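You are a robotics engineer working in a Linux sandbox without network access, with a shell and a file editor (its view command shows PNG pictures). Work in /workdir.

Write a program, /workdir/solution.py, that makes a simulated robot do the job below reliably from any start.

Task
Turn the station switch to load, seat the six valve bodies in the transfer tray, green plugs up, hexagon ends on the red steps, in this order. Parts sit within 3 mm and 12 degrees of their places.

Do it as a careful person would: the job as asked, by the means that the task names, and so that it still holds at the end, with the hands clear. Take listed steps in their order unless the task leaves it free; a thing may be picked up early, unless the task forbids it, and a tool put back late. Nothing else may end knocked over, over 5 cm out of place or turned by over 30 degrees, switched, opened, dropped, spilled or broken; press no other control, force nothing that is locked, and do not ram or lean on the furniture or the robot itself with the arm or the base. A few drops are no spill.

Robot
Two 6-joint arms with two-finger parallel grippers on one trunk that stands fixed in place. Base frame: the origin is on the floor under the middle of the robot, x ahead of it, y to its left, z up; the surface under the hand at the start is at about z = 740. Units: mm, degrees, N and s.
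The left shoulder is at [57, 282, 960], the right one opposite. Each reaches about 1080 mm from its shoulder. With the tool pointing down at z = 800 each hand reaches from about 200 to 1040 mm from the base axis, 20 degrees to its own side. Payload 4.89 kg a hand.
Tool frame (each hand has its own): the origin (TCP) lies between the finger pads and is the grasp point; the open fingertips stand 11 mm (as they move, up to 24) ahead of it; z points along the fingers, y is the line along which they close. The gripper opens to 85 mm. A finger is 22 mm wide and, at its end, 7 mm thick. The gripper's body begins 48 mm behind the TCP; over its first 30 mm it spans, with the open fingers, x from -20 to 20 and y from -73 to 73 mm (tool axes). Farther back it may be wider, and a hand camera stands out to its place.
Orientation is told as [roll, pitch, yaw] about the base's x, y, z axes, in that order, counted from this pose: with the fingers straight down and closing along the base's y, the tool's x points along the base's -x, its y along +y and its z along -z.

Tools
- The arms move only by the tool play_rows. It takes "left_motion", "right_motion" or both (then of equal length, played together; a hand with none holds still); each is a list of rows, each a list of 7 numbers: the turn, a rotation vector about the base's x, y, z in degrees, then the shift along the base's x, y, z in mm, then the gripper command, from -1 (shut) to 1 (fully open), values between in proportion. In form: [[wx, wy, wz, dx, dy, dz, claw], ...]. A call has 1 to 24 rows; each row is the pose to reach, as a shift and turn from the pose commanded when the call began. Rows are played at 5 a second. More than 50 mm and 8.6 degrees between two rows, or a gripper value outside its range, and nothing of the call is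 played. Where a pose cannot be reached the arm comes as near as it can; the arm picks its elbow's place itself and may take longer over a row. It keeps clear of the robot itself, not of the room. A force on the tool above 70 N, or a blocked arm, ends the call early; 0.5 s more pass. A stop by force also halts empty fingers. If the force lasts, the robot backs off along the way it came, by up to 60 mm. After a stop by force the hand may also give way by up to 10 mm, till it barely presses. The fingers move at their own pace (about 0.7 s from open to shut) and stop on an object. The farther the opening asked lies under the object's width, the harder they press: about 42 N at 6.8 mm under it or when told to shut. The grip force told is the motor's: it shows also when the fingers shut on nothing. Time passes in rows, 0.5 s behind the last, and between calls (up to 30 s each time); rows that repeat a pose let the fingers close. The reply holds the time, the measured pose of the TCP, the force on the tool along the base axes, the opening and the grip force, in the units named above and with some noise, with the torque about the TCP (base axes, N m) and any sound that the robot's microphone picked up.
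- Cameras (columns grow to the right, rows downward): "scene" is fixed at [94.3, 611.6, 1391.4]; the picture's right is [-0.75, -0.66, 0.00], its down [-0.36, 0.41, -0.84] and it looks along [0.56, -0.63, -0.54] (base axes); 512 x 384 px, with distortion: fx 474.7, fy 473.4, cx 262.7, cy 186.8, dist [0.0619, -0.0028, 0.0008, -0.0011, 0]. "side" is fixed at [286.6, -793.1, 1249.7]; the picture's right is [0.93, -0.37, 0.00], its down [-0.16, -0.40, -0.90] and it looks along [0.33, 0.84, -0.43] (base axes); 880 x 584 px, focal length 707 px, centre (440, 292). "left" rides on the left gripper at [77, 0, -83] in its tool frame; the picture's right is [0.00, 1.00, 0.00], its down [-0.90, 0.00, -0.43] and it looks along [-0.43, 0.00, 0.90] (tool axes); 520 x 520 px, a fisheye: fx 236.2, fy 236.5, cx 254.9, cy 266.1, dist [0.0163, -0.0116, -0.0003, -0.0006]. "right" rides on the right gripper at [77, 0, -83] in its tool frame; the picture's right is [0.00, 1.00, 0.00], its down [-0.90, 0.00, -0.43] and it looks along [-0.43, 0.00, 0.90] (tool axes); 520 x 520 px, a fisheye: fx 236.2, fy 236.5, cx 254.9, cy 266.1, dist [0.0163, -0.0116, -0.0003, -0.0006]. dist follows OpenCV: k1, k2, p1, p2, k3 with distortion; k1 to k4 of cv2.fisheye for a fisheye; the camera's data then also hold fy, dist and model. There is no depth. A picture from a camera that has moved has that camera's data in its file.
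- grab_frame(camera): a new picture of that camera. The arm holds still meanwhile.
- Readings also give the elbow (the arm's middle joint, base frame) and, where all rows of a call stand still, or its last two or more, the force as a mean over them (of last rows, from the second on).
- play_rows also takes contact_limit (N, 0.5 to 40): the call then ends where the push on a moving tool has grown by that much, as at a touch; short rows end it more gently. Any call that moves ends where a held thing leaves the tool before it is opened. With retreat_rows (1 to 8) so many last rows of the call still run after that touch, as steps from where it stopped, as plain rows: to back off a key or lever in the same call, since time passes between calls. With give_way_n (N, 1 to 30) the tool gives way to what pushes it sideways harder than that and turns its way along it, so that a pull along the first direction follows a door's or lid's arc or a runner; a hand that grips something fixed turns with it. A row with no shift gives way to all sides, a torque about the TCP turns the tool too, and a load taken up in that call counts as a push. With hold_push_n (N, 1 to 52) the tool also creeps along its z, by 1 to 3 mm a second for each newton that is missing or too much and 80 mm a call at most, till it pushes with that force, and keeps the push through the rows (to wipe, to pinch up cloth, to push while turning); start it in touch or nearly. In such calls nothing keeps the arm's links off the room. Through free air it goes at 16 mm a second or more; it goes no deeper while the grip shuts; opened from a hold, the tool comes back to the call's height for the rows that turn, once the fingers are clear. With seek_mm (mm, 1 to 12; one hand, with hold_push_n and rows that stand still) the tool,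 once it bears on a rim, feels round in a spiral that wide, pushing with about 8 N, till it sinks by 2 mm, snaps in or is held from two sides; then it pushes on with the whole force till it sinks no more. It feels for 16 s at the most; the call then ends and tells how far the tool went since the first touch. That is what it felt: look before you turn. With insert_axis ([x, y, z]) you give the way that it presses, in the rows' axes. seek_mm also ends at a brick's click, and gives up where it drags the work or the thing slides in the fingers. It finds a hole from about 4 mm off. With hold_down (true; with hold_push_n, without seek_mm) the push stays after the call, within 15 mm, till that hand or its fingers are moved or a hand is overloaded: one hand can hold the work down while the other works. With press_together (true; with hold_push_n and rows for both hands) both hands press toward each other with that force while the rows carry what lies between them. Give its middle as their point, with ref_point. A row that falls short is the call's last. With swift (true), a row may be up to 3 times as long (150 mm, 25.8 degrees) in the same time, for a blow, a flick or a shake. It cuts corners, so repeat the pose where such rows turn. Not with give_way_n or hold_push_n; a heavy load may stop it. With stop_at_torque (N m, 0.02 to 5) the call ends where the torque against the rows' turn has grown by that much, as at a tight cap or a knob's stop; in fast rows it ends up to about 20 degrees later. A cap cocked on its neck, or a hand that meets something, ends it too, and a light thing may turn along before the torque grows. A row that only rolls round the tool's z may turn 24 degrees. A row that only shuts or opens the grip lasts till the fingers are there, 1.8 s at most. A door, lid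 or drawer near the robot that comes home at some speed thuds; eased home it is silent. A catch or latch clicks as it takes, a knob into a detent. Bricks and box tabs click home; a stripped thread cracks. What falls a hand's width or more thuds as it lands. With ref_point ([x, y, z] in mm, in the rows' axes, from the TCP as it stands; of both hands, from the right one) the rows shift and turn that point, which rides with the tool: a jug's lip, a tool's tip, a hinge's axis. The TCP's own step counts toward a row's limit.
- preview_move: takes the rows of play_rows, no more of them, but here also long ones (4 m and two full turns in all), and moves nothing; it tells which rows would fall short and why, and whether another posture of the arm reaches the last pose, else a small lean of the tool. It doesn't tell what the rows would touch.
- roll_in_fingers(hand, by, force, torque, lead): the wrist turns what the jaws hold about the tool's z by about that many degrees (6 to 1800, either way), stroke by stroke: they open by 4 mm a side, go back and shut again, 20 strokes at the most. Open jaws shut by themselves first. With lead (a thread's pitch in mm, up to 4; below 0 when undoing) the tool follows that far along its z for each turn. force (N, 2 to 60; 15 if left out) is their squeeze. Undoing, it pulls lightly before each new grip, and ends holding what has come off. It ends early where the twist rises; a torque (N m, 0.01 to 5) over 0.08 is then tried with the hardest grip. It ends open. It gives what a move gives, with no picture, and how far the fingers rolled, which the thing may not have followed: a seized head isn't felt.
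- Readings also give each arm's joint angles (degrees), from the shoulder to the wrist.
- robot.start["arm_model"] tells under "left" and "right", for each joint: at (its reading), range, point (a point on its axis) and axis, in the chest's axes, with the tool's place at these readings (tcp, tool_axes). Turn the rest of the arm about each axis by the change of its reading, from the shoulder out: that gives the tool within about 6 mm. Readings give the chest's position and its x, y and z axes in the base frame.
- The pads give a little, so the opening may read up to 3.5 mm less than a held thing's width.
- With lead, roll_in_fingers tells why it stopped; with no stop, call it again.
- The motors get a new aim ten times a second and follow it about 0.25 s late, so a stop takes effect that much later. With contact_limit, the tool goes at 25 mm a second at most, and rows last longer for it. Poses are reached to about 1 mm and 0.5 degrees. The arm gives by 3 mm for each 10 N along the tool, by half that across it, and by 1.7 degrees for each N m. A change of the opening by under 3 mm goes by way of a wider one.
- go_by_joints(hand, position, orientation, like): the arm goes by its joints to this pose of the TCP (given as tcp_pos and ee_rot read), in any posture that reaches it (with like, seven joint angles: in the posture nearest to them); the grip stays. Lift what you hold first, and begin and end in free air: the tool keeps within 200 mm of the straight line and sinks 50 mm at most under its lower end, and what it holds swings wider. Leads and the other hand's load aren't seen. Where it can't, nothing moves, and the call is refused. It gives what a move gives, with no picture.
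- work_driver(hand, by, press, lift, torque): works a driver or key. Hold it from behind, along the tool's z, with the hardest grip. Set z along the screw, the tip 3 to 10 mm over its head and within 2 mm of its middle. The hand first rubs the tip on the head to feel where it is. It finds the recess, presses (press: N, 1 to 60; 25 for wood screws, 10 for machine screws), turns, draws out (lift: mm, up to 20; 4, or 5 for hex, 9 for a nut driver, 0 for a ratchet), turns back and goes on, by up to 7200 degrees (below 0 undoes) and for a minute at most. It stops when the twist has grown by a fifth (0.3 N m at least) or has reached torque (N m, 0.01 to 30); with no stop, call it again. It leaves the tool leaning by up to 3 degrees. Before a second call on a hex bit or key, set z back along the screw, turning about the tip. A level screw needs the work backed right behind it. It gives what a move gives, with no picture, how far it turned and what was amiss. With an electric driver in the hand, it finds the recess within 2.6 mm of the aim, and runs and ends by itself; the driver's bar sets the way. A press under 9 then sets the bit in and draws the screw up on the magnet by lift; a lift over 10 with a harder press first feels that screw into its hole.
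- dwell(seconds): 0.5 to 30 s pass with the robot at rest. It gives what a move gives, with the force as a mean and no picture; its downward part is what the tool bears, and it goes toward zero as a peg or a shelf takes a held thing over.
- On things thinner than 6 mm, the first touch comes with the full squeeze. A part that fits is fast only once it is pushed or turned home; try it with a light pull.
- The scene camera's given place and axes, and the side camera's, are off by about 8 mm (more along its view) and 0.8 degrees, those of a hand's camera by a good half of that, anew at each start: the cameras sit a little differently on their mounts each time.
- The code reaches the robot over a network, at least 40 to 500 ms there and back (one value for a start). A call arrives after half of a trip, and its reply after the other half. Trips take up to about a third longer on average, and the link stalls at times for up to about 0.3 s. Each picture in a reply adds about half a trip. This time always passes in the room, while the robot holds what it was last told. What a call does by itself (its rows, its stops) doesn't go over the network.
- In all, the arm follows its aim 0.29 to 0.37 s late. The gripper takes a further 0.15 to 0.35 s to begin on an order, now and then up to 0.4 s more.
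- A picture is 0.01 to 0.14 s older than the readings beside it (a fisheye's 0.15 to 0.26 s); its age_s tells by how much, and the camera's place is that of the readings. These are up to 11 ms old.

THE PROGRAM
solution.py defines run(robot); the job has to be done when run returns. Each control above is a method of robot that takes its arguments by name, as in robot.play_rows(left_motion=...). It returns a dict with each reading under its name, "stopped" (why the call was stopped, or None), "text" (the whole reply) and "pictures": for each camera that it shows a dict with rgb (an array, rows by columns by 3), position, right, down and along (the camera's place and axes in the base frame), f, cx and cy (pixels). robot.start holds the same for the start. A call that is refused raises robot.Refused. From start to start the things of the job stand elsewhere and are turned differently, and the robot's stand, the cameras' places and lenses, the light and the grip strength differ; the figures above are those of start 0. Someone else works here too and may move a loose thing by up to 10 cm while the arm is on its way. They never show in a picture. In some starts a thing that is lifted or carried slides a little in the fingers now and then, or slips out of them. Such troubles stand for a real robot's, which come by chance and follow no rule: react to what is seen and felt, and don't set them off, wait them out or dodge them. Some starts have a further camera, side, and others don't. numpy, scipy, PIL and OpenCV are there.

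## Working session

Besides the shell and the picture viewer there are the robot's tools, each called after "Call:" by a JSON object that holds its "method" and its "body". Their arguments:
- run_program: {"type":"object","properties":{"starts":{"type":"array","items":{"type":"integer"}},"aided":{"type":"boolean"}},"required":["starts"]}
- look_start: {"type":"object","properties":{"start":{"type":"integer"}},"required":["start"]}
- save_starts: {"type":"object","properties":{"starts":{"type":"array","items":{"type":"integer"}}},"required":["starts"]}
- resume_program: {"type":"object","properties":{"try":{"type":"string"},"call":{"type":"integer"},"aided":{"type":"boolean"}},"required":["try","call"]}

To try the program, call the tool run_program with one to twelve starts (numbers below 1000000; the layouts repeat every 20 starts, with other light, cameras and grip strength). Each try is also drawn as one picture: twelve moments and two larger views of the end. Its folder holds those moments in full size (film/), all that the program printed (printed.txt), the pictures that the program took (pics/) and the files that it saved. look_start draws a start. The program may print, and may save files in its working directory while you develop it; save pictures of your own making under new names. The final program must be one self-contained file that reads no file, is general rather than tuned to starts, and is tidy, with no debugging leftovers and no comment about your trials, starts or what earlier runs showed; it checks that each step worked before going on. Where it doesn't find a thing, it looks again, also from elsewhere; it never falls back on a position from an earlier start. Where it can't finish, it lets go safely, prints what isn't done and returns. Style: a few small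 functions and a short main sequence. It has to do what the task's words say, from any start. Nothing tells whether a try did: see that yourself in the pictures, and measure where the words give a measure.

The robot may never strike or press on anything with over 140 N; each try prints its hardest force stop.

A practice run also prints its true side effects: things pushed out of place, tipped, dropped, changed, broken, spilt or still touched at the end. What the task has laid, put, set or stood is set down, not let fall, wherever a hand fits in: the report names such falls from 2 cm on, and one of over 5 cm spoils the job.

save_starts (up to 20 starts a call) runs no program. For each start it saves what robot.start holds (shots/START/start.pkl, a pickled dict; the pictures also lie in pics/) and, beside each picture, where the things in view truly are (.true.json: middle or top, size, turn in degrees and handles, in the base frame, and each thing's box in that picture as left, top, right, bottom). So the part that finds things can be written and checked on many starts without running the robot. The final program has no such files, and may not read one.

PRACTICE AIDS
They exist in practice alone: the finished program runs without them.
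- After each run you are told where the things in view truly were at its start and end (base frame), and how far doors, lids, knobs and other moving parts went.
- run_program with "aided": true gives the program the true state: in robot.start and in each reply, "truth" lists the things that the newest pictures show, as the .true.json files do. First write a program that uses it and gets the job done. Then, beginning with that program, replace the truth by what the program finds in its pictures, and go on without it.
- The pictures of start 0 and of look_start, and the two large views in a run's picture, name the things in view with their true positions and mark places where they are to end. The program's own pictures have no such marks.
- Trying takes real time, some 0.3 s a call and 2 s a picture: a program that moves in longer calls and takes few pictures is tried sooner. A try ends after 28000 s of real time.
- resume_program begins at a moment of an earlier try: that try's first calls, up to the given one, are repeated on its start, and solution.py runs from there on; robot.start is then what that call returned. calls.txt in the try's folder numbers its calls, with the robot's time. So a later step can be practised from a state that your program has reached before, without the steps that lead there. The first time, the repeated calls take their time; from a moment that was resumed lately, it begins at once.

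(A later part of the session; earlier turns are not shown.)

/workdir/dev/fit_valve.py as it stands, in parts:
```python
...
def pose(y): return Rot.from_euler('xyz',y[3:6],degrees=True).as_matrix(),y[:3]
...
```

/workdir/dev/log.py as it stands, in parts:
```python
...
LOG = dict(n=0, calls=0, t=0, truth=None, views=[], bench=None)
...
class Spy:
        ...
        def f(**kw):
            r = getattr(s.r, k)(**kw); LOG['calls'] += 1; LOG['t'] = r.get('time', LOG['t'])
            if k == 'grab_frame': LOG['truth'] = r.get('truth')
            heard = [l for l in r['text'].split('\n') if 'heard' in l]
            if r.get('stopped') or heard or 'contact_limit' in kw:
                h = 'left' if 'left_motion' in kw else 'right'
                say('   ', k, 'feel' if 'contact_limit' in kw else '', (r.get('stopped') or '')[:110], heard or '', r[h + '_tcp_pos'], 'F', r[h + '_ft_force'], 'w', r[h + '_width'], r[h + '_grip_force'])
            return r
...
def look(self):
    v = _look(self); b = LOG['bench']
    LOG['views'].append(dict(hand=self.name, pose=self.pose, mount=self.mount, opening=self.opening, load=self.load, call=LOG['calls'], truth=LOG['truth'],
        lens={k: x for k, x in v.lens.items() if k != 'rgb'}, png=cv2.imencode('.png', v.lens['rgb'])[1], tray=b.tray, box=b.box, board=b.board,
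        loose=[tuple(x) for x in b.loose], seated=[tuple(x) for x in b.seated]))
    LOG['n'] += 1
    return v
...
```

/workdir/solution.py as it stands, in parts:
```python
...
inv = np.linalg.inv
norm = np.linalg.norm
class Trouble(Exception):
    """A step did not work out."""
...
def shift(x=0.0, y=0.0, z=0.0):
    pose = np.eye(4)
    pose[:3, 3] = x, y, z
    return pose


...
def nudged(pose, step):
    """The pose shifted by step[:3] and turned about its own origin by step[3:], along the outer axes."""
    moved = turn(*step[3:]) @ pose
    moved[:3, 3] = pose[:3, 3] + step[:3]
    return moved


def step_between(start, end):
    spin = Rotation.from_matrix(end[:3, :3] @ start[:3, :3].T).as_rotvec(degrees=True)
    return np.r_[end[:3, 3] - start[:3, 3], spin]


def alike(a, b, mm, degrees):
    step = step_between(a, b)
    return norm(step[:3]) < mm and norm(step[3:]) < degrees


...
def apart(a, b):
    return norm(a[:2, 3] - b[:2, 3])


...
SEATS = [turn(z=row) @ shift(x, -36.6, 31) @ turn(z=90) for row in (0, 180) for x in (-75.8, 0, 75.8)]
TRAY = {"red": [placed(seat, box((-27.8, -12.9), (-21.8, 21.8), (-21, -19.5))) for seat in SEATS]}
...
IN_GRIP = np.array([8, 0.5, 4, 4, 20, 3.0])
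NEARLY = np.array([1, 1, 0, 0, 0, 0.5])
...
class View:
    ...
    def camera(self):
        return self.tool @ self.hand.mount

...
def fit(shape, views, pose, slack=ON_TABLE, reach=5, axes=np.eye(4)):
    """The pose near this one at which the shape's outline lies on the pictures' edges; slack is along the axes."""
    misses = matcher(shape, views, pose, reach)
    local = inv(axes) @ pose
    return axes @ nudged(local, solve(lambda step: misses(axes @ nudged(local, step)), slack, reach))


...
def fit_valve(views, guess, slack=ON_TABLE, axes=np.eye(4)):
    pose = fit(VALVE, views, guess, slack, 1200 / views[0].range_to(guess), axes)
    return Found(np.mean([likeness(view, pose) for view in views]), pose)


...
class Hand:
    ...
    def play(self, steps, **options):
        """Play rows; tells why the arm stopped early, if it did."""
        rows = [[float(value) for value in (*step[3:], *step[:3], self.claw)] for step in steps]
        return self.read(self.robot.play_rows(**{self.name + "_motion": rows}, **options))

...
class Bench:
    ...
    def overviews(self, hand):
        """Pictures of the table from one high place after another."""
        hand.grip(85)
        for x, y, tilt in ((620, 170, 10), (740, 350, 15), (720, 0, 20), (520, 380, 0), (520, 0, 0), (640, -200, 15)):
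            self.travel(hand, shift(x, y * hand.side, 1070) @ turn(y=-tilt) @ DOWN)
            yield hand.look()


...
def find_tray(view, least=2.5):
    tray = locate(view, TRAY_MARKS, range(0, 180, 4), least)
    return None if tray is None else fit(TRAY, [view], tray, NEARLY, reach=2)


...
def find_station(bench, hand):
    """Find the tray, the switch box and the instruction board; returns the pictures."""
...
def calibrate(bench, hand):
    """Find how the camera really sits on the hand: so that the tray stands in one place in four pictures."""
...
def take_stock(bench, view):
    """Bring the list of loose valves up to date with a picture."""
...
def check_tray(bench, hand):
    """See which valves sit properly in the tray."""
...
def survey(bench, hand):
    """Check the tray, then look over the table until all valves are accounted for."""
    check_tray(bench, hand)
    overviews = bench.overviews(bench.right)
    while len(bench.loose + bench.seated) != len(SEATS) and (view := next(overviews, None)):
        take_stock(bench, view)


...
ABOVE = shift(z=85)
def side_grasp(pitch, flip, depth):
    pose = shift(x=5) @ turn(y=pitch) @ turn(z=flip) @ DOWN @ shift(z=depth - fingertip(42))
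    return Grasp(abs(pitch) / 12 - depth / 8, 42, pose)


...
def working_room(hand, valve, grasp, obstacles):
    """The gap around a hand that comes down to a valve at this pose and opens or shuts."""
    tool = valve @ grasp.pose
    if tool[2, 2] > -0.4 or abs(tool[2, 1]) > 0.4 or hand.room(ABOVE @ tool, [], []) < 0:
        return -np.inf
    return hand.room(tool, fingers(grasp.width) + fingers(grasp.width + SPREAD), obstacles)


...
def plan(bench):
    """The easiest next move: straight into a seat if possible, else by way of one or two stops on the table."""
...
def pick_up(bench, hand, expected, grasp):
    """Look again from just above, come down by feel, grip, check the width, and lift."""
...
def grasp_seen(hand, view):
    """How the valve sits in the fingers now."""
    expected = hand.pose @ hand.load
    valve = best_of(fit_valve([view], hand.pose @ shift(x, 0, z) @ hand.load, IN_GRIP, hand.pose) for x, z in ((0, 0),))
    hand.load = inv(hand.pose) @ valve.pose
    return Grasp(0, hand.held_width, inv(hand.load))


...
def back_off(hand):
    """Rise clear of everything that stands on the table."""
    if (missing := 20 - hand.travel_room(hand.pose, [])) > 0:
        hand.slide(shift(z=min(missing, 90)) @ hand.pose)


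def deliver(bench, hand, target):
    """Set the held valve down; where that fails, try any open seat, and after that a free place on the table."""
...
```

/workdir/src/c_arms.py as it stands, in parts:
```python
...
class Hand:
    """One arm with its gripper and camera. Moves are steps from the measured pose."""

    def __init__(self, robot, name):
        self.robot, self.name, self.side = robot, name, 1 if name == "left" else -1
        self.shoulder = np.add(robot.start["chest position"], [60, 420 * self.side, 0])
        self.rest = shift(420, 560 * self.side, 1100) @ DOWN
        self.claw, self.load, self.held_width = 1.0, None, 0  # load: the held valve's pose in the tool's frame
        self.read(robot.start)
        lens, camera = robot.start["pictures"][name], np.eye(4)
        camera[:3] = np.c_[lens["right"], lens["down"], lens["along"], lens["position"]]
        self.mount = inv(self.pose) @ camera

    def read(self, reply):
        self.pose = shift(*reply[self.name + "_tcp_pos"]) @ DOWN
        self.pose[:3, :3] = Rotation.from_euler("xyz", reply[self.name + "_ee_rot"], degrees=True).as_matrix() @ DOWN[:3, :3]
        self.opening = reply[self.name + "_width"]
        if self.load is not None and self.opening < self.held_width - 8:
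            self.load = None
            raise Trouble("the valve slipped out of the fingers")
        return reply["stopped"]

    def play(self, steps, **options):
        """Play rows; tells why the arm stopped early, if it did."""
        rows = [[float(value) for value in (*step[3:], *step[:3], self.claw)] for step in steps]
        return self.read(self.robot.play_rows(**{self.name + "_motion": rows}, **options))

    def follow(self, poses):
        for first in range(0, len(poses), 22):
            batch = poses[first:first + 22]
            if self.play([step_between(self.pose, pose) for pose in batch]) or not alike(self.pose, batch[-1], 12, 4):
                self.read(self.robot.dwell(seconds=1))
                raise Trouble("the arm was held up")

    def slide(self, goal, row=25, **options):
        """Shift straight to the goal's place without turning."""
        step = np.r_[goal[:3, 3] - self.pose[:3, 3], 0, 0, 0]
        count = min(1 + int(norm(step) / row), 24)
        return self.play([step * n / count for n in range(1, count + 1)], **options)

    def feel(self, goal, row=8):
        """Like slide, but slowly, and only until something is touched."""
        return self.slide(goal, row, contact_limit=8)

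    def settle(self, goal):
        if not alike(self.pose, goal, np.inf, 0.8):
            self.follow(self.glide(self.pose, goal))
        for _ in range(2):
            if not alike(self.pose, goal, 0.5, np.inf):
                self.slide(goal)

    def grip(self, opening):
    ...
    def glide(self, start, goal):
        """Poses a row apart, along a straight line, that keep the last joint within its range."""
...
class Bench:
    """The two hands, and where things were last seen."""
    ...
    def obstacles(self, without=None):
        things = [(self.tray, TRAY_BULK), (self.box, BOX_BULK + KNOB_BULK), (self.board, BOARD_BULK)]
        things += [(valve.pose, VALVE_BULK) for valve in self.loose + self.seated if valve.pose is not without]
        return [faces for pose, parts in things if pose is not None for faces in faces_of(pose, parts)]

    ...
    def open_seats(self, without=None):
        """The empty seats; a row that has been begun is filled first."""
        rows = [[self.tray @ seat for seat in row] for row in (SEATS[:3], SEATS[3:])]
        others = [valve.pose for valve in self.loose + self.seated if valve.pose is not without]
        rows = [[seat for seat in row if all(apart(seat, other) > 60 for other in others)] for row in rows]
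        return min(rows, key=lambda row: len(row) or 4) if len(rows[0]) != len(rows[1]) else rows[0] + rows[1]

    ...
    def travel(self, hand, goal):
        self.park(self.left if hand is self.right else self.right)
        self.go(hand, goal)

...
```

```bash
cd /workdir && python3 - <<'E'
s=open('src/c_arms.py').read()
s=s.replace('''    """One arm with its gripper and camera. Moves are steps from the measured pose."""''','''    """One arm with its gripper and camera. The measured pose scatters about the aim, from which moves are counted."""''')
s=s.replace('''        self.read(robot.start)
''','''        self.read(robot.start)
        self.aim = self.pose
''')
s=s.replace('''        return self.read(self.robot.play_rows(**{self.name + "_motion": rows}, **options))
''','''        reply = self.robot.play_rows(**{self.name + "_motion": rows}, **options)
        self.aim = nudged(self.aim, steps[-1])
        try:
            self.read(reply)
        finally:
            error = step_between(self.aim, self.pose)
            self.aim = nudged(self.aim, error * (1 if reply["stopped"] or norm(error) > 6 else 0.2))
        return reply["stopped"]
''')
s=s.replace('''            raise Trouble("the valve slipped out of the fingers")
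        return reply["stopped"]
''','''            raise Trouble("the valve slipped out of the fingers")
''')
s=s.replace('step_between(self.pose, pose) for pose in batch','step_between(self.aim, pose) for pose in batch')
s=s.replace('goal[:3, 3] - self.pose[:3, 3], 0, 0, 0]','goal[:3, 3] - self.aim[:3, 3], 0, 0, 0]')
s=s.replace('''        if not alike(self.pose, goal, np.inf, 0.8):
            self.follow(self.glide(self.pose, goal))
        for _ in range(2):
            if not alike(self.pose, goal, 0.5, np.inf):
                self.slide(goal)
''','''        self.follow(self.glide(self.aim, goal))
''')
s=s.replace('''    def feel(self, goal, row=8):''','''    def feel(self, goal, row=8, limit=8):''').replace('contact_limit=8','contact_limit=limit')
open('src/c_arms.py','w').write(s)
E
cat > dev/e6.py <<'E'

def _run(robot):
    bench=Bench(robot); h=bench.right
    find_station(bench,bench.left); calibrate(bench,h); survey(bench,h)
    for k,flip in enumerate((0,180)):
        valve=min(bench.loose,key=lambda v:norm(v.pose[:2,3]-[500,-200])).pose
        g=side_grasp(0,flip,7.5)
        pick_up(bench,h,valve,g); load0=h.load
        seat=[s for s in bench.open_seats() if working_room(h,s,g,bench.obstacles())>3][0]
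        bench.travel(h,ABOVE@seat@g.pose@shift(x=-45)); v=h.look(); bench.tray=find_tray(v); seat=min((bench.tray@s for s in SEATS),key=lambda s:apart(s,seat))
        grasp_seen(h,v); h.load=load0
        h.settle(ABOVE@seat@g.pose); h.feel(shift(z=18)@seat@g.pose)
        for dx,dy in [(0,0),(-.5,0),(.5,0),(-1,0),(1,0),(-1.5,0),(1.5,0),(0,2),(0,-2),(0,3.5),(0,-3.5),(-2,0),(2,0),(-2.5,0),(2.5,0),(-3,0),(3,0),(0,0)]:
            t=seat@shift(dx,dy)@inv(load0)
            h.slide(shift(z=14)@t)
            h.feel(shift(z=6.5)@t,1,3); p=step_between(np.eye(4),inv(seat)@h.pose@load0)
            if p[2]<7.5: h.feel(shift(z=-3)@t,1,3)
            q=step_between(np.eye(4),inv(seat)@h.pose@load0)
            h.slide(shift(z=16)@t); v=h.look(); f=fit_valve([v],h.pose@load0,IN_GRIP,h.pose)
            print('RES',flip,dx,dy,'first',p[:3],'end',q[:3],'inhand',step_between(np.eye(4),inv(h.pose@load0)@f.pose),'tray',step_between(bench.tray,fit(TRAY,[v],bench.tray,NEARLY,2))[[0,1,5]])
        h.load=load0; deliver(bench,h,seat); check_tray(bench,h)
E
cat src/*.py dev/log.py dev/e6.py > solution.py; sed -i 's/(r.get(.stopped.) or ..)\[:110\]/(r.get("stopped") or "")[:400]/' solution.py
```

```text
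(no output)
```

Call:
{"method": "run_program", "body": {"starts": [0], "aided": true}}

```text
start 0: the program ran to its end; ended at 446 s after 292 calls; force stops 0; side effects: none; picture: runs/008_start0/film.png
truly, at the start (base frame, mm): station switch middle [638.0, 335.0, 806.0], turned to -40.0 degrees (shut -40.0, open 40.0); transfer tray middle [593.0, 106.0, 751.0], turned -30.0 degrees; plugged valve body middle [773.0, -222.0, 769.0], turned -136.0 degrees; plugged valve body middle [751.0, -134.0, 769.0], turned 3.0 degrees; plugged valve body middle [469.0, -311.0, 769.0], turned -158.0 degrees; plugged valve body middle [731.0, -307.0, 769.0], turned 25.0 degrees; plugged valve body middle [562.0, -243.0, 769.0], turned 117.0 degrees; plugged valve body middle [446.0, -72.0, 769.0], turned -99.0 degrees
truly, at the end (base frame, mm): station switch middle [638.0, 335.0, 806.0], turned to -40.0 degrees (shut -40.0, open 40.0); transfer tray middle [593.0, 106.0, 751.0], turned -30.0 degrees; plugged valve body middle [773.0, -222.0, 769.0], turned -136.0 degrees; plugged valve body middle [751.0, -134.0, 769.0], turned 3.0 degrees; plugged valve body middle [612.0, 137.0, 779.0], turned -120.0 degrees; plugged valve body middle [731.0, -307.0, 769.0], turned 25.0 degrees; plugged valve body middle [677.0, 99.0, 779.0], turned -121.0 degrees; plugged valve body middle [446.0, -72.0, 769.0], turned -99.0 degrees; leaflet middle [921.0, -4.0, 873.0], turned -90.0 degrees
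truly, parts that move: station switch turns from -40 (shut) to 40 (open) degrees: -40 at the start, -40 to -40 on the way, -40 at the end
1 41.6
RES 180 2.5 0 first [ 2.2 -0.7 11.4] end [ 2.2 -0.7 11.4] inhand [-0.4  0.1 -0.9  0.8  0.3  0.2] tray [-0.2  0.4  0. ]
[398s c260 p49]     play_rows feel stopped in row 8 (right hand): the force on the tool changed by as much as was asked; the commanded pose now lies on the row's line, as far along as the tool got  [610.7, 135.6, 795.9] F [0.1, 0.6, -2.7] w 42.1 41.8
RES 180 -3 0 first [-3.2  0.1  9.7] end [-3.2  0.1  9.7] inhand [-0.4  0.  -0.8  0.7  0.5  0.3] tray [-0.2  0.2 -0. ]
[404s c265 p50]     play_rows feel stopped in row 5 (right hand): the force on the tool changed by as much as was asked; the commanded pose now lies on the row's line, as far along as the tool got  [607.8, 130.5, 798.5] F [0.6, -0.5, -1.9] w 42.1 41.5
RES 180 3 0 first [ 2.8  0.1 12.2] end [ 2.8  0.1 12.2] inhand [-0.4  0.  -0.9  0.8  0.3  0.2] tray [0.1 0.3 0. ]
[410s c270 p51]     play_rows feel   [609.5, 133.1, 793.6] F [0.9, -0.4, -2.2] w 42.1 41.8
[413s c271 p51]     play_rows feel stopped in row 10 (right hand): the force on the tool changed by as much as was asked; the commanded pose now lies on the row's line, as far along as the tool got  [608.3, 133.2, 786.4] F [-0.5, 0.9, -1.7] w 42.1 41.5
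RES 180 0 0 first [-0.3  0.3  7.3] end [ 0.2 -0.8  0.1] inhand [-0.4  0.  -1.   0.7  0.3  0.2] tray [-0.1  0.2 -0.1]
[418s c277 p53] grasp_seen change [-0.9  0.   1.4  0.6 -0.5 -0.1] like 0.83 err[-0.4  0.8 -1.7] dy-0.4 tt1 cpu 0.1
[424s c279 p53]     play_rows feel   [609.5, 133.1, 806.9] F [-0.5, 0.7, -2.6] w 42.1 41.3
[425s c281 p54] grasp_seen change [ 0.5 -0.1 -0.5  0.2  0.1 -0.2] like 0.80 err[-0.4 -0.4 -0.8] dy-0.2 tt0 cpu 0.1
[430s c283 p54]     play_rows feel stopped in row 12 (right hand): the force on the tool changed by as much as was asked; the commanded pose now lies on the row's line, as far along as the tool got  [609.0, 133.1, 786.4] F [0.0, -1.4, -2.5] w 42.1 41.6
[433s c285 p54] set_down tray (592.9,106.1,740.0 y149.8 t0.0) true [593.0, 106.0] -30.0 cpu 1.3
[446s c292 p56] take_stock 0.81(772.1,-222.7,761.0 y-136.6 t0.0) err[-0.9 -0.7  0.5] dy-0.6 tt0 0.81(750.0,-135.4,761.0 y3.1 t0.0) err[-1.  -1.4  0.5] dy0.1 tt0 0.68(446.4,-73.2,761.0 y-104.7 t0.0) err[ 0.4 -1.2  0.5] dy-5.7 tt0 0.82(729.2,-306.5,761.0 y24.1 t0.0) err[-1.8  0.5  0.5] dy-0.9 tt0 cpu 0.1
[446s c292 p56] check_tray tray (592.9,105.5,740.0 y149.9 t0.0) true [593.0, 106.0] -30.0 seated 0.88[ 0.1 -0.5 -2.3  0.3 -0.8 -0.1] 0.84[-0.4 -0.8 -2.2  0.   0.2 -0.1] cpu 2.3
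[446s c292 p56] end cpu 39
```

```bash
cd /workdir && grep -m1 stopped runs/008_start0/printed.txt; grep -E 'RES|check_tray|TROUBLE|pick_up|grasp_seen' runs/008_start0/printed.txt | tr -s ' '
```

```text
[96s c47 p10]     play_rows feel stopped in row 10 (right hand): the force on the tool changed by as much as was asked; the commanded pose now lies on the row's line, as far along as the tool got  [674.4, 95.5, 785.4] F [0.4, 0.0, -1.7] w 43.1 41.2
[47s c26 p7] check_tray tray (592.6,105.7,740.0 y149.9 t0.0) true [593.0, 106.0] -30.0 seated cpu 1.8
[74s c38 p9] pick_up width 43.1 cpu 0.7
[84s c42 p10] grasp_seen change [-1.1 -0.3 2.6 0.3 0.8 -0.4] like 0.73 err[ 0.4 -0.6 -2.4] dy-0.3 tt0 cpu 0.2
RES 0 0 0 first [-0.1 -0.4 6.7] end [-0.5 0.2 0.2] inhand [ 0.6 -0.2 -3. 0.1 2.7 1.4] tray [-0.3 0.1 -0.1]
RES 0 -0.5 0 first [-0.3 -1. 6.3] end [-0.3 0.9 0.2] inhand [ 0.6 -0.2 -3. -0. 2.8 1.1] tray [ 0.2 0.1 -0. ]
RES 0 0.5 0 first [ 0.2 -1.4 10.3] end [ 0.2 -1.4 10.3] inhand [ 0.5 -0.1 -3. 0.1 2.5 1.4] tray [-0.1 0.1 -0.1]
RES 0 -1 0 first [-1. 1.4 5.3] end [-0.5 -0.1 -0. ] inhand [ 0.4 -0.2 -2.7 -0.1 2.1 1.2] tray [-0.1 0.1 -0.1]
RES 0 1 0 first [ 0.7 -0.3 10.7] end [ 0.7 -0.3 10.7] inhand [ 0.5 -0.3 -2.7 -0.3 1.7 0.9] tray [-0. -0. -0.1]
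RES 0 -1.5 0 first [-1.5 0.6 5.8] end [-1.6 0.4 4.2] inhand [-0.1 -0.4 -2.4 -0.3 0.9 0. ] tray [-0.1 -0. -0.1]
RES 0 1.5 0 first [ 0.9 0.2 10.9] end [ 0.9 0.2 10.9] inhand [-0.1 -0.3 -2.5 -0.2 1.1 0.2] tray [-0. 0.1 -0. ]
RES 0 0 2 first [-0.6 1.6 5.8] end [-0.1 2.4 0.4] inhand [ 0.1 -0.3 -2.8 -0.2 1.5 0.4] tray [-0. -0. -0.1]
RES 0 0 -2 first [ 0.3 -3.4 6.9] end [-0. -2.1 0.3] inhand [-0.2 -0.2 -2.3 0.1 0.8 0.3] tray [-0. 0.1 0. ]
RES 0 0 3.5 first [-0.8 3.7 5.1] end [-0.7 3.6 0.3] inhand [ 0. -0.4 -2.7 0. 1.4 0.9] tray [-0.1 -0.2 0. ]
RES 0 0 -3.5 first [ 0.3 -3.2 9.6] end [ 0.3 -3.2 9.6] inhand [-0.2 -0.2 -2.3 0. 0.9 0.1] tray [ 0. 0. -0.]
RES 0 -2 0 first [-1.6 -0.1 8.5] end [-1.6 -0.1 8.5] inhand [-0.2 -0.2 -2.3 -0. 0.9 0.5] tray [-0.1 0.1 -0.1]
RES 0 2 0 first [ 2.6 -0.5 11.8] end [ 2.6 -0.5 11.8] inhand [-0. -0.2 -2.7 -0.1 1.3 0.4] tray [ 0. -0.1 0. ]
RES 0 -2.5 0 first [-2.1 1.3 9. ] end [-2.1 1.3 9. ] inhand [-0.2 -0.2 -2.3 -0.1 0.8 0.4] tray [-0.3 -0. -0.1]
RES 0 2.5 0 first [ 2.6 -0.5 11.8] end [ 2.6 -0.5 11.8] inhand [-0.1 -0.2 -2.6 0. 1.2 0.5] tray [-0. -0.1 0. ]
RES 0 -3 0 first [-3.8 -0.1 10.2] end [-3.8 -0.1 10.2] inhand [-0.2 -0.2 -2.3 -0.1 0.9 0.4] tray [-0.1 -0.1 -0. ]
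RES 0 3 0 first [ 3.5 -0.2 11.8] end [ 3.5 -0.2 11.8] inhand [-0.1 -0.4 -2.6 -0.4 1.2 -0.1] tray [ 0.1 -0.1 -0. ]
RES 0 0 0 first [-0.8 0.6 7.2] end [-0.2 0.5 0.3] inhand [-0.1 -0.2 -2.6 -0.1 1.2 0.4] tray [-0.2 0. -0.1]
[223s c145 p29] grasp_seen change [-0.5 -0.3 2.4 -0.1 -0.1 0.1] like 0.74 err[-0.2 -0.8 -2.4] dy-0.2 tt0 cpu 0.1
[230s c149 p30] grasp_seen change [ 0.5 0. 0.4 0.3 1.5 -0.5] like 0.71 err[-0.2 -0.7 -3. ] dy0.3 tt0 cpu 0.1
[251s c160 p32] check_tray tray (592.7,105.5,740.0 y149.8 t0.0) true [593.0, 106.0] -30.0 seated 0.89[-0.1 -0.7 -2.6 0.3 -0.8 0.1] cpu 1.8
[269s c169 p33] pick_up width 42.1 cpu 0.5
[274s c172 p34] grasp_seen change [-1. 0. 1.4 0.6 -0.4 0. ] like 0.83 err[-0.4 0.1 -1.5] dy-0.6 tt0 cpu 0.2
RES 180 0 0 first [0.5 0.2 5.8] end [ 0.4 -0.5 0.2] inhand [-0.4 0.1 -0.9 0.8 0.4 0.2] tray [-0.2 0.2 -0. ]
RES 180 -0.5 0 first [-0.4 0.2 7.4] end [-0.4 -0.8 5.6] inhand [-0.4 0.1 -0.8 0.8 0.4 0.2] tray [-0.1 0.5 0. ]
RES 180 0.5 0 first [0.4 0.3 7.1] end [0.7 0.8 0.3] inhand [-0.4 0. -0.9 0.8 0.3 0.2] tray [-0.1 0.5 0.1]
RES 180 -1 0 first [-0.7 -1.1 7.8] end [-0.7 -1.1 7.8] inhand [-0.4 0.1 -0.9 0.9 0.4 0.2] tray [-0.1 0.3 0. ]
RES 180 1 0 first [0.2 0.9 5.2] end [ 0.5 -0.2 0.1] inhand [-0.4 0.1 -0.9 0.8 0.3 0.2] tray [-0.2 0.2 -0. ]
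RES 180 -1.5 0 first [-1. -0.4 7.8] end [-1. -0.4 7.8] inhand [-0.5 0.1 -0.9 0.9 0.4 0.2] tray [-0.2 0.3 -0. ]
RES 180 1.5 0 first [ 0. -0.4 5.3] end [0.8 0.2 0.1] inhand [-0.4 0. -0.9 0.8 0.3 0.2] tray [-0.1 0.3 -0. ]
RES 180 0 2 first [0.4 3.1 6.9] end [-0.4 1.3 0.1] inhand [-0.4 0. -0.9 0.7 0.3 0.2] tray [-0.1 0.4 -0. ]
RES 180 0 -2 first [-0.4 -0.8 7. ] end [-0.4 -1.9 0.1] inhand [-0.4 0.1 -0.9 0.8 0.3 0.3] tray [-0. 0.3 0. ]
RES 180 0 3.5 first [0. 3.4 6.5] end [0.4 3.9 0.3] inhand [-0.4 0.1 -0.9 0.7 0.3 0.2] tray [-0.1 0.2 -0. ]
RES 180 0 -3.5 first [-0.1 -2.7 6.8] end [ 0.5 -3.7 0.2] inhand [-0.4 0.1 -0.9 0.8 0.3 0.3] tray [-0.1 0.3 0. ]
RES 180 -2 0 first [-2.5 0.2 9.5] end [-2.5 0.2 9.5] inhand [-0.4 0.1 -0.9 0.8 0.4 0.2] tray [-0.3 0.2 0. ]
RES 180 2 0 first [ 1.1 -0.4 10.6] end [ 1.1 -0.4 10.6] inhand [-0.4 0. -0.9 0.8 0.3 0.3] tray [-0.3 0.1 0.1]
RES 180 -2.5 0 first [-1.9 0.8 9.2] end [-1.9 0.8 9.2] inhand [-0.4 0.1 -0.9 0.8 0.4 0.2] tray [-0.2 0.5 0. ]
RES 180 2.5 0 first [ 2.2 -0.7 11.4] end [ 2.2 -0.7 11.4] inhand [-0.4 0.1 -0.9 0.8 0.3 0.2] tray [-0.2 0.4 0. ]
RES 180 -3 0 first [-3.2 0.1 9.7] end [-3.2 0.1 9.7] inhand [-0.4 0. -0.8 0.7 0.5 0.3] tray [-0.2 0.2 -0. ]
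RES 180 3 0 first [ 2.8 0.1 12.2] end [ 2.8 0.1 12.2] inhand [-0.4 0. -0.9 0.8 0.3 0.2] tray [0.1 0.3 0. ]
RES 180 0 0 first [-0.3 0.3 7.3] end [ 0.2 -0.8 0.1] inhand [-0.4 0. -1. 0.7 0.3 0.2] tray [-0.1 0.2 -0.1]
[418s c277 p53] grasp_seen change [-0.9 0. 1.4 0.6 -0.5 -0.1] like 0.83 err[-0.4 0.8 -1.7] dy-0.4 tt1 cpu 0.1
[425s c281 p54] grasp_seen change [ 0.5 -0.1 -0.5 0.2 0.1 -0.2] like 0.80 err[-0.4 -0.4 -0.8] dy-0.2 tt0 cpu 0.1
[446s c292 p56] check_tray tray (592.9,105.5,740.0 y149.9 t0.0) true [593.0, 106.0] -30.0 seated 0.88[ 0.1 -0.5 -2.3 0.3 -0.8 -0.1] 0.84[-0.4 -0.8 -2.2 0. 0.2 -0.1] cpu 2.3
```

```bash
cd /workdir && cat > dev/e7.py <<'E'

def _run(robot):
    bench=Bench(robot); h=bench.left
    find_station(bench,bench.left); calibrate(bench,h); check_tray(bench,h)
    for v in bench.overviews(h):
        take_stock(bench,v)
        if any(apart(x.pose,shift(446,-72))<20 for x in bench.loose): break
    valve=min(bench.loose,key=lambda v:norm(v.pose[:2,3]-[446,-72])).pose
    g=[g for g in (side_grasp(0,180,7.5),side_grasp(0,0,7.5)) if working_room(h,valve,g,bench.obstacles(valve))>3][0]
    pick_up(bench,h,valve,g); load0=h.load
    seat=[s for s in bench.open_seats() if working_room(h,s,g,bench.obstacles())>3][0]
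    bench.travel(h,ABOVE@seat@g.pose@shift(x=-45)); v=h.look(); bench.tray=find_tray(v); seat=min((bench.tray@s for s in SEATS),key=lambda s:apart(s,seat))
    grasp_seen(h,v); ref=h.load; h.load=load0; tray0=bench.tray
    h.settle(ABOVE@seat@g.pose); h.feel(shift(z=18)@seat@g.pose)
    Z=[np.zeros(6)]
    modes={'give':lambda t:h.play([np.r_[0,0,-1.5*i,0,0,0] for i in range(1,13)],give_way_n=1,contact_limit=8),
           'push4':lambda t:h.play(Z*20,hold_push_n=4,give_way_n=1,insert_axis=[0,0,-1]),
           'seek':lambda t:h.play(Z*2,hold_push_n=5,seek_mm=3,insert_axis=[0,0,-1]),
           'push7':lambda t:h.play(Z*20,hold_push_n=7,insert_axis=[0,0,-1]),}
    for name,f in modes.items():
        for dx in (0,1.5,-1.5,2.5,-2.5):
            t=seat@shift(dx,0)@inv(h.load)
            h.settle(shift(z=14)@t); p=step_between(np.eye(4),inv(seat)@h.pose@h.load); t0=LOG['t']
            try: st=f(t)
            except robot.Refused as e: print('RES refused',name,e); break
            q=step_between(np.eye(4),inv(seat)@h.pose@h.load); t1=LOG['t']
            h.aim=h.pose; h.slide(shift(z=14)@h.pose); v=h.look(); new=fit_valve([v],h.pose@ref,IN_GRIP,h.pose).pose
            ch=step_between(np.eye(4),inv(h.pose@ref)@new)
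            if norm(ch[3:])>3: h.load=inv(h.pose)@new@inv(ref)@h.load; ref=inv(h.pose)@new
            bench.tray=fit(TRAY,[v],bench.tray,NEARLY,3); seat=min((bench.tray@s for s in SEATS),key=lambda s:apart(s,seat))
            print('RES',name,dx,'from',p[:3],'end',q,f'{t1-t0:.0f}s inhand',ch,'tray',step_between(tray0,bench.tray)[[0,1,5]],(st or '')[:150])
    deliver(bench,h,seat); check_tray(bench,h)
E
cat src/*.py dev/log.py dev/e7.py > solution.py
```

```text
(no output)
```

Call:
{"method": "run_program", "body": {"starts": [0], "aided": true}}

```text
start 0: the program ran to its end; ended at 304 s after 158 calls; force stops 0; side effects: none; picture: runs/009_start0/film.png
truly, at the start (base frame, mm): station switch middle [638.0, 335.0, 806.0], turned to -40.0 degrees (shut -40.0, open 40.0); transfer tray middle [593.0, 106.0, 751.0], turned -30.0 degrees; plugged valve body middle [773.0, -222.0, 769.0], turned -136.0 degrees; plugged valve body middle [751.0, -134.0, 769.0], turned 3.0 degrees; plugged valve body middle [469.0, -311.0, 769.0], turned -158.0 degrees; plugged valve body middle [731.0, -307.0, 769.0], turned 25.0 degrees; plugged valve body middle [562.0, -243.0, 769.0], turned 117.0 degrees; plugged valve body middle [446.0, -72.0, 769.0], turned -99.0 degrees
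truly, at the end (base frame, mm): station switch middle [638.0, 335.0, 806.0], turned to -40.0 degrees (shut -40.0, open 40.0); transfer tray middle [594.0, 106.0, 751.0], turned -30.0 degrees; plugged valve body middle [773.0, -222.0, 769.0], turned -136.0 degrees; plugged valve body middle [751.0, -134.0, 769.0], turned 3.0 degrees; plugged valve body middle [469.0, -311.0, 769.0], turned -158.0 degrees; plugged valve body middle [731.0, -307.0, 769.0], turned 25.0 degrees; plugged valve body middle [562.0, -243.0, 769.0], turned 117.0 degrees; plugged valve body middle [677.0, 101.0, 779.0], turned -120.0 degrees; leaflet middle [921.0, -4.0, 873.0], turned -90.0 degrees
truly, parts that move: station switch turns from -40 (shut) to 40 (open) degrees: -40 at the start, -40 to -40 on the way, -40 at the end
 sank and bears again, or is held from two sides; the commanded pose is now th  [670.6, 90.9, 786.5] F [1.0, 0.2, -2.0] w 42.1 37.7
RES seek 2.5 from [ 2.8  0.2 14.2] end [ 1.4 -1.2  3.2 -0.  -0.4  0.7] 7s inhand [0.3 0.  0.3 0.  1.6 0.4] tray [ 0.7  0.7 -0. ] stopped in row 2 (left hand): it sank and bears again, or is held from two sides; the commanded pose is now the measured one
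[227s c112 p24]     play_rows  stopped in row 2 (left hand): it sank and bears again, or is held from two sides; the commanded pose is now th  [672.5, 89.2, 786.6] F [0.7, -0.2, -1.7] w 42.1 37.8
RES seek -2.5 from [-2.9  0.4 13.6] end [1.2 1.3 3.5 0.1 0.7 0.3] 11s inhand [0.3 0.  0.4 0.1 2.4 0.5] tray [1.9 1.2 0.2] stopped in row 2 (left hand): it sank and bears again, or is held from two sides; the commanded pose is now the measured one
RES push7 0 from [-0.6 -0.5 14.2] end [ 0.9  0.1  4.3  0.1  0.2 -0.1] 5s inhand [ 0.4 -0.   0.4  0.1  2.4  0.4] tray [2.  1.3 0.2] 
RES push7 1.5 from [ 0.7 -0.4 11.3] end [ 1.2 -0.8  3.2  0.1  0.   0.1] 5s inhand [0.3 0.  0.4 0.1 2.5 0.4] tray [1.9 1.3 0.2] 
RES push7 -1.5 from [-2.1  0.2 12.4] end [-2.1  0.7  6.  -0.   0.4  0.2] 5s inhand [0.2 0.1 0.3 0.4 2.5 0.7] tray [1.8 1.1 0.2] 
RES push7 2.5 from [ 2.6 -0.1 11.9] end [ 2.1 -0.4  3.3  0.2 -0.3 -0.2] 5s inhand [0.3 0.  0.3 0.2 2.7 0.6] tray [2.  1.4 0.1] 
RES push7 -2.5 from [-3.   0.  11.3] end [-2.8  0.2  6.   0.1  0.1 -0.1] 5s inhand [0.2 0.  0.3 0.4 3.3 0.9] tray [2.  1.5 0.1] 
[275s c143 p31] grasp_seen change [-1.   0.   1.5 -0.  -0.5  0.9] like 0.81 err[ 0.8  1.3 -2.3] dy0.1 tt3 cpu 0.1
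[281s c145 p31]     play_rows feel   [672.6, 92.4, 800.0] F [-0.1, 0.1, -2.6] w 42.1 37.6
[282s c147 p32] grasp_seen change [ 0.2 -0.1  0.1  0.1  0.1 -0.5] like 0.80 err[ 0.9  1.3 -2.3] dy0.5 tt3 cpu 0.1
[286s c149 p32]     play_rows feel stopped in row 12 (left hand): the force on the tool changed by as much as was asked; the commanded pose now l  [671.6, 92.2, 786.3] F [-1.3, 0.4, -2.5] w 42.1 36.8
[290s c151 p32] set_down tray (594.4,106.8,740.0 y149.8 t0.0) true [594.0, 106.0] -30.0 cpu 1.1
[304s c158 p34] take_stock 0.80(750.2,-134.5,761.0 y2.0 t112.0) err[ -0.5  -8.4 -11.2] dy-1.0 tt0 0.73(770.9,-221.8,761.0 y-145.5 t0.0) err[-2.1  0.2  0.5] dy-9.5 tt0 0.77(560.5,-242.0,761.0 y113.3 t0.0) err[-1.5  1.   0.5] dy-3.7 tt0 cpu 0.1
[304s c158 p34] check_tray tray (594.2,106.3,740.0 y149.8 t0.0) true [594.0, 106.0] -30.0 seated 0.89[ 1.4 -0.4 -0.8 -0.  -0.2  0.6] cpu 1.7
[304s c158 p34] end cpu 24
```

```bash
cd /workdir && grep -E 'RES|check_tray|TROUBLE|pick_up|grasp_seen' runs/009_start0/printed.txt | tr -s ' '
```

```text
[40s c23 p7] check_tray tray (592.6,105.7,740.0 y149.6 t0.0) true [593.0, 106.0] -30.0 seated cpu 2.2
[62s c35 p9] pick_up width 43.5 cpu 1.5
[66s c38 p10] grasp_seen change [-1.2 -0. 1.1 -0.1 -0.3 0. ] like 0.83 err[ 0.7 1. -1.2] dy0.1 tt0 cpu 0.1
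RES give 0 from [-1.1 0.1 14.6] end [-0.9 0.4 -0.2 0.1 0.2 -0.1] 3s inhand [ 0.5 0.1 0.4 0.2 -0.7 -0.2] tray [ 0.5 0.2 -0. ] 
RES give 1.5 from [ 1.3 -0.9 11.8] end [-2.2 -0.6 3.3 0.1 -0.1 0.1] 3s inhand [ -0.2 0.1 0.4 0.2 -14.2 -0.3] tray [ 0.5 0.5 -0.1] stopped in row 10 (left hand): the force on the tool changed by as much as was asked; the commanded pose now lies on the row's line, as far along as t
RES give -1.5 from [-1.7 0.3 13.8] end [-0.9 0.6 4.8 -0.1 -0.1 -0.3] 3s inhand [ 0.5 -0. 0.1 0.2 10.6 0.3] tray [ 0.4 0.6 -0.1] stopped in row 10 (left hand): the force on the tool changed by as much as was asked; the commanded pose now lies on the row's line, as far along as t
RES give 2.5 from [ 3.3 0.3 15.6] end [-0.5 0.1 3.7 0.2 -0.1 0. ] 3s inhand [ -1.2 -0. 0.1 -0.2 -15.8 -0.1] tray [ 0.5 0.6 -0.1] stopped in row 12 (left hand): the force on the tool changed by as much as was asked; the commanded pose now lies on the row's line, as far along as t
RES give -2.5 from [-1.8 0.1 14.3] end [-2. 0.1 5.9 0.2 0.4 0.2] 2s inhand [0.3 0. 0.3 0. 2.5 0.4] tray [ 0.5 1. -0.1] stopped in row 10 (left hand): the force on the tool changed by as much as was asked; the commanded pose now lies on the row's line, as far along as t
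RES push4 0 from [-0.2 0.1 14.6] end [ 1.2 -0.3 3.4 0.2 0.3 0. ] 5s inhand [0.2 0. 0.3 0. 2.3 0.3] tray [0.4 0.6 0.1] 
RES push4 1.5 from [ 1.9 0. 14.7] end [ 1.5 -0.5 3.4 0.3 0.3 -0.1] 5s inhand [0.2 0. 0.3 0.1 2.4 0.3] tray [ 0.7 0.8 -0. ] 
RES push4 -1.5 from [-1.9 0.4 12.6] end [-2.5 -0.1 5.8 0.5 1.5 0.1] 5s inhand [0.2 0.1 0.3 0. 2.6 0.4] tray [ 0.6 1. -0. ] 
RES push4 2.5 from [ 2.2 -0.5 11.7] end [ 1.8 -1.2 3.3 0.3 -0.2 0.1] 5s inhand [0.3 0.1 0.3 0.1 2.2 0.3] tray [ 0.4 1. -0. ] 
RES push4 -2.5 from [-2.5 -0.1 11.9] end [-2.7 0.4 5.5 0.3 1.6 0.3] 5s inhand [0.2 0.1 0.3 0.1 2.4 0.4] tray [ 0.5 0.8 -0. ] 
RES seek 0 from [-1.1 0.3 14.9] end [ 2. -5.9 2.5 -0.4 -0.2 2.1] 19s inhand [0.4 0. 0.4 0. 1.5 0.4] tray [-0.2 0.5 -0.1] 
RES seek 1.5 from [ 0.8 0.2 12.9] end [ 2. -5. 2.8 -0.4 0.3 1.3] 14s inhand [0.3 0. 0.4 0. 1.5 0.5] tray [ 0.1 0.4 -0.2] stopped in row 2 (left hand): it sank and bears again, or is held from two sides; the commanded pose is now the measured one
RES seek -1.5 from [-2.2 1.4 15. ] end [ 1.4 -1.4 3.6 -0.1 1. 0.3] 11s inhand [0.3 0. 0.4 0.1 1.8 0.4] tray [ 0.9 1.1 -0. ] stopped in row 2 (left hand): it sank and bears again, or is held from two sides; the commanded pose is now the measured one
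RES seek 2.5 from [ 2.8 0.2 14.2] end [ 1.4 -1.2 3.2 -0. -0.4 0.7] 7s inhand [0.3 0. 0.3 0. 1.6 0.4] tray [ 0.7 0.7 -0. ] stopped in row 2 (left hand): it sank and bears again, or is held from two sides; the commanded pose is now the measured one
RES seek -2.5 from [-2.9 0.4 13.6] end [1.2 1.3 3.5 0.1 0.7 0.3] 11s inhand [0.3 0. 0.4 0.1 2.4 0.5] tray [1.9 1.2 0.2] stopped in row 2 (left hand): it sank and bears again, or is held from two sides; the commanded pose is now the measured one
RES push7 0 from [-0.6 -0.5 14.2] end [ 0.9 0.1 4.3 0.1 0.2 -0.1] 5s inhand [ 0.4 -0. 0.4 0.1 2.4 0.4] tray [2. 1.3 0.2] 
RES push7 1.5 from [ 0.7 -0.4 11.3] end [ 1.2 -0.8 3.2 0.1 0. 0.1] 5s inhand [0.3 0. 0.4 0.1 2.5 0.4] tray [1.9 1.3 0.2] 
RES push7 -1.5 from [-2.1 0.2 12.4] end [-2.1 0.7 6. -0. 0.4 0.2] 5s inhand [0.2 0.1 0.3 0.4 2.5 0.7] tray [1.8 1.1 0.2] 
RES push7 2.5 from [ 2.6 -0.1 11.9] end [ 2.1 -0.4 3.3 0.2 -0.3 -0.2] 5s inhand [0.3 0. 0.3 0.2 2.7 0.6] tray [2. 1.4 0.1] 
RES push7 -2.5 from [-3. 0. 11.3] end [-2.8 0.2 6. 0.1 0.1 -0.1] 5s inhand [0.2 0. 0.3 0.4 3.3 0.9] tray [2. 1.5 0.1] 
[275s c143 p31] grasp_seen change [-1. 0. 1.5 -0. -0.5 0.9] like 0.81 err[ 0.8 1.3 -2.3] dy0.1 tt3 cpu 0.1
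[282s c147 p32] grasp_seen change [ 0.2 -0.1 0.1 0.1 0.1 -0.5] like 0.80 err[ 0.9 1.3 -2.3] dy0.5 tt3 cpu 0.1
[304s c158 p34] check_tray tray (594.2,106.3,740.0 y149.8 t0.0) true [594.0, 106.0] -30.0 seated 0.89[ 1.4 -0.4 -0.8 -0. -0.2 0.6] cpu 1.7
```

```bash
cd /workdir && cat > dev/e8.py <<'E'

def _run(robot):
    bench=Bench(robot); h=bench.right
    find_station(bench,bench.left); calibrate(bench,h); survey(bench,h)
    Z=[np.zeros(6)]
    modes={'push3g':lambda t:h.play(Z*18,hold_push_n=3,give_way_n=1,insert_axis=[0,0,-1]),
           'push4g':lambda t:h.play(Z*15,hold_push_n=4.5,give_way_n=1,insert_axis=[0,0,-1]),
           'push4':lambda t:h.play(Z*15,hold_push_n=4.5,insert_axis=[0,0,-1]),}
    for name,f in modes.items():
        while True:
            try:
                m=plan(bench); g=m.grasp; pick_up(bench,h,m.valve,g); break
            except Trouble: back_off(h); survey(bench,h)
        load0=h.load; seat=m.target
        bench.travel(h,ABOVE@seat@g.pose@shift(x=-45)); v=h.look(); bench.tray=find_tray(v); seat=min((bench.tray@s for s in SEATS),key=lambda s:apart(s,seat))
        grasp_seen(h,v); ref=h.load; h.load=load0; tray0=bench.tray
        h.settle(ABOVE@seat@g.pose); h.feel(shift(z=18)@seat@g.pose)
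        for dx in (0,.7,-.7,1.4,-1.4,2.1,-2.1,2.8,-2.8):
            t=seat@shift(dx,0)@inv(h.load)
            h.slide(shift(z=14)@t); p=step_between(np.eye(4),inv(seat)@h.pose@h.load); t0=LOG['t']
            st=f(t)
            q=step_between(np.eye(4),inv(seat)@h.pose@h.load); t1=LOG['t']
            h.aim=h.pose; h.settle(shift(z=14)@t); v=h.look(); new=fit_valve([v],h.pose@ref,IN_GRIP,h.pose).pose
            ch=step_between(np.eye(4),inv(h.pose@ref)@new)
            bench.tray=fit(TRAY,[v],bench.tray,NEARLY,3); seat=min((bench.tray@s for s in SEATS),key=lambda s:apart(s,seat))
            print('RES',name,dx,'from',p[:3],'end',q,f'{t1-t0:.0f}s inhand',ch,'tray',step_between(tray0,bench.tray)[[0,1,5]],(st or '')[:150])
        deliver(bench,h,seat); check_tray(bench,h)
E
cat src/*.py dev/log.py dev/e8.py > solution.py
```

```text
(no output)
```

Call:
{"method": "run_program", "body": {"starts": [10], "aided": true}}

```text
start 10: the program ran to its end; ended at 483 s after 282 calls; force stops 0; side effects: none; picture: runs/010_start10/film.png
truly, at the start (base frame, mm): station switch middle [788.0, 235.0, 806.0], turned to -40.0 degrees (shut -40.0, open 40.0); transfer tray middle [699.0, 21.0, 751.0], turned 149.0 degrees; plugged valve body middle [927.0, -324.0, 769.0], turned -10.0 degrees; plugged valve body middle [702.0, -178.0, 769.0], turned -18.0 degrees; plugged valve body middle [800.0, -457.0, 769.0], turned -151.0 degrees; plugged valve body middle [863.0, -196.0, 769.0], turned 80.0 degrees; plugged valve body middle [717.0, -339.0, 769.0], turned -116.0 degrees; plugged valve body middle [933.0, -17.0, 769.0], turned -145.0 degrees
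truly, at the end (base frame, mm): station switch middle [788.0, 235.0, 806.0], turned to -40.0 degrees (shut -40.0, open 40.0); transfer tray middle [699.0, 21.0, 751.0], turned 149.0 degrees; plugged valve body middle [927.0, -324.0, 769.0], turned -10.0 degrees; plugged valve body middle [702.0, -178.0, 769.0], turned -18.0 degrees; plugged valve body middle [540.0, -121.0, 769.0], turned 0.0 degrees; plugged valve body middle [783.0, 14.0, 779.0], turned -121.0 degrees; plugged valve body middle [420.0, 40.0, 769.0], turned 0.0 degrees; plugged valve body middle [933.0, -17.0, 769.0], turned -145.0 degrees; leaflet middle [1086.0, -115.0, 873.0], turned -91.0 degrees
truly, parts that move: station switch turns from -40 (shut) to 40 (open) degrees: -40 at the start, -40 to -40 on the way, -40 at the end
-0.7 -2.1] dy-0.5 tt0 cpu 0.1
[384s c219 p44]     play_rows feel   [780.3, 9.4, 803.7] F [-0.2, 0.2, -2.9] w 41.8 25.9
RES push4 0 from [ 0.3 -0.4 13.6] end [-0.4  0.3  0.  -0.1  0.1  0. ] 4s inhand [-1.2  0.2  1.3  0.3 -0.5  0.8] tray [-0.1 -0.4  0. ] 
RES push4 0.7 from [ 0.8 -0.8 12.9] end [-0.2 -0.6 10.1 -0.   0.2  0.1] 4s inhand [-1.2  0.2  1.3  0.4 -0.7  0.8] tray [-0.1 -0.2  0.1] 
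RES push4 -0.7 from [-0.3  0.2 11.1] end [-0.6  0.4  0.  -0.1  0.2 -0.1] 4s inhand [-1.   0.2  0.9  0.4 -0.2  0.8] tray [-0.3 -0.5 -0. ] 
RES push4 1.4 from [ 2.6 -0.4 12.5] end [ 2.6 -0.4 11.7  0.  -0.5  0.1] 4s inhand [-1.1  0.2  1.   0.4 -0.5  0.8] tray [-0.1 -0.5  0.1] 
RES push4 -1.4 from [-1.5 -0.1 12.7] end [-1.5  0.1 -0.2  0.   0.2 -0. ] 4s inhand [-1.2  0.2  1.3  0.6 -0.7  1. ] tray [-0.1 -0.3 -0. ] 
RES push4 2.1 from [ 2.   0.6 12.4] end [ 1.9  0.5 12.   0.1  0.1  0.1] 4s inhand [-1.2  0.2  1.3  0.5 -0.9  0.9] tray [-0.1 -0.6  0.1] 
RES push4 -2.1 from [-2.1  0.4 13.1] end [-1.6  0.5 -0.1  0.1 -0.  -0.4] 4s inhand [-1.2  0.2  1.1  0.4 -0.6  0.8] tray [-0.3 -0.7  0. ] 
RES push4 2.8 from [ 3.   0.1 11.8] end [ 2.9  0.2 11.6  0.1 -0.1  0.1] 4s inhand [-1.1  0.2  1.2  0.4 -0.7  0.8] tray [-0.1 -0.6  0.1] 
RES push4 -2.8 from [-3.1 -0.6 12.8] end [-2.5 -0.3  8.2 -0.   0.1  0.2] 4s inhand [-1.3  0.2  1.3  0.5 -0.8  0.8] tray [-0.2 -0.5  0. ] 
[455s c267 p54] grasp_seen change [-1.1  0.2  2.3 -0.2  0.5  0.2] like 0.71 err[-0.5 -0.6 -2.5] dy0.1 tt0 cpu 0.1
[460s c269 p54]     play_rows feel   [780.5, 10.1, 804.9] F [0.5, 0.1, -2.6] w 41.8 25.6
[461s c271 p55] grasp_seen change [ 1.   0.1 -0.9  0.  -0.  -0.1] like 0.75 err[ 0.5  0.3 -1.9] dy0.2 tt1 cpu 0.1
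[466s c273 p55]     play_rows feel stopped in row 12 (right hand): the force on the tool changed by as much as was asked; the commanded pose now   [780.0, 10.2, 785.2] F [0.8, 0.5, -2.6] w 41.8 26.1
[469s c275 p55] set_down tray (699.2,20.9,740.0 y149.3 t0.0) true [699.0, 21.0] 149.0 cpu 1.2
[482s c282 p57] take_stock 0.92(932.9,-16.5,761.0 y-146.2 t0.0) err[-0.1  0.5  0.5] dy-1.2 tt0 0.89(701.7,-178.6,761.0 y-17.7 t0.0) err[-0.3 -0.6  0.5] dy0.3 tt0 0.85(925.8,-323.8,761.0 y-10.4 t0.0) err[-1.2  0.2  0.5] dy-0.4 tt0 1.00(540.6,-120.5,759.7 y-0.0 t0.3) err[ 0.6  0.5 -0.8] dy-0.0 tt0 1.00(420.1,40.4,759.3 y-0.1 t0.1) err[ 0.1  0.4 -1.2] dy-0.1 tt0 cpu 0.1
[482s c282 p57] check_tray tray (699.1,21.5,740.0 y149.4 t0.0) true [699.0, 21.0] 149.0 seated 0.88[ 0.9  0.1 -0.5  0.1 -0.8  0.5] cpu 1.7
[482s c282 p57] end cpu 36
```

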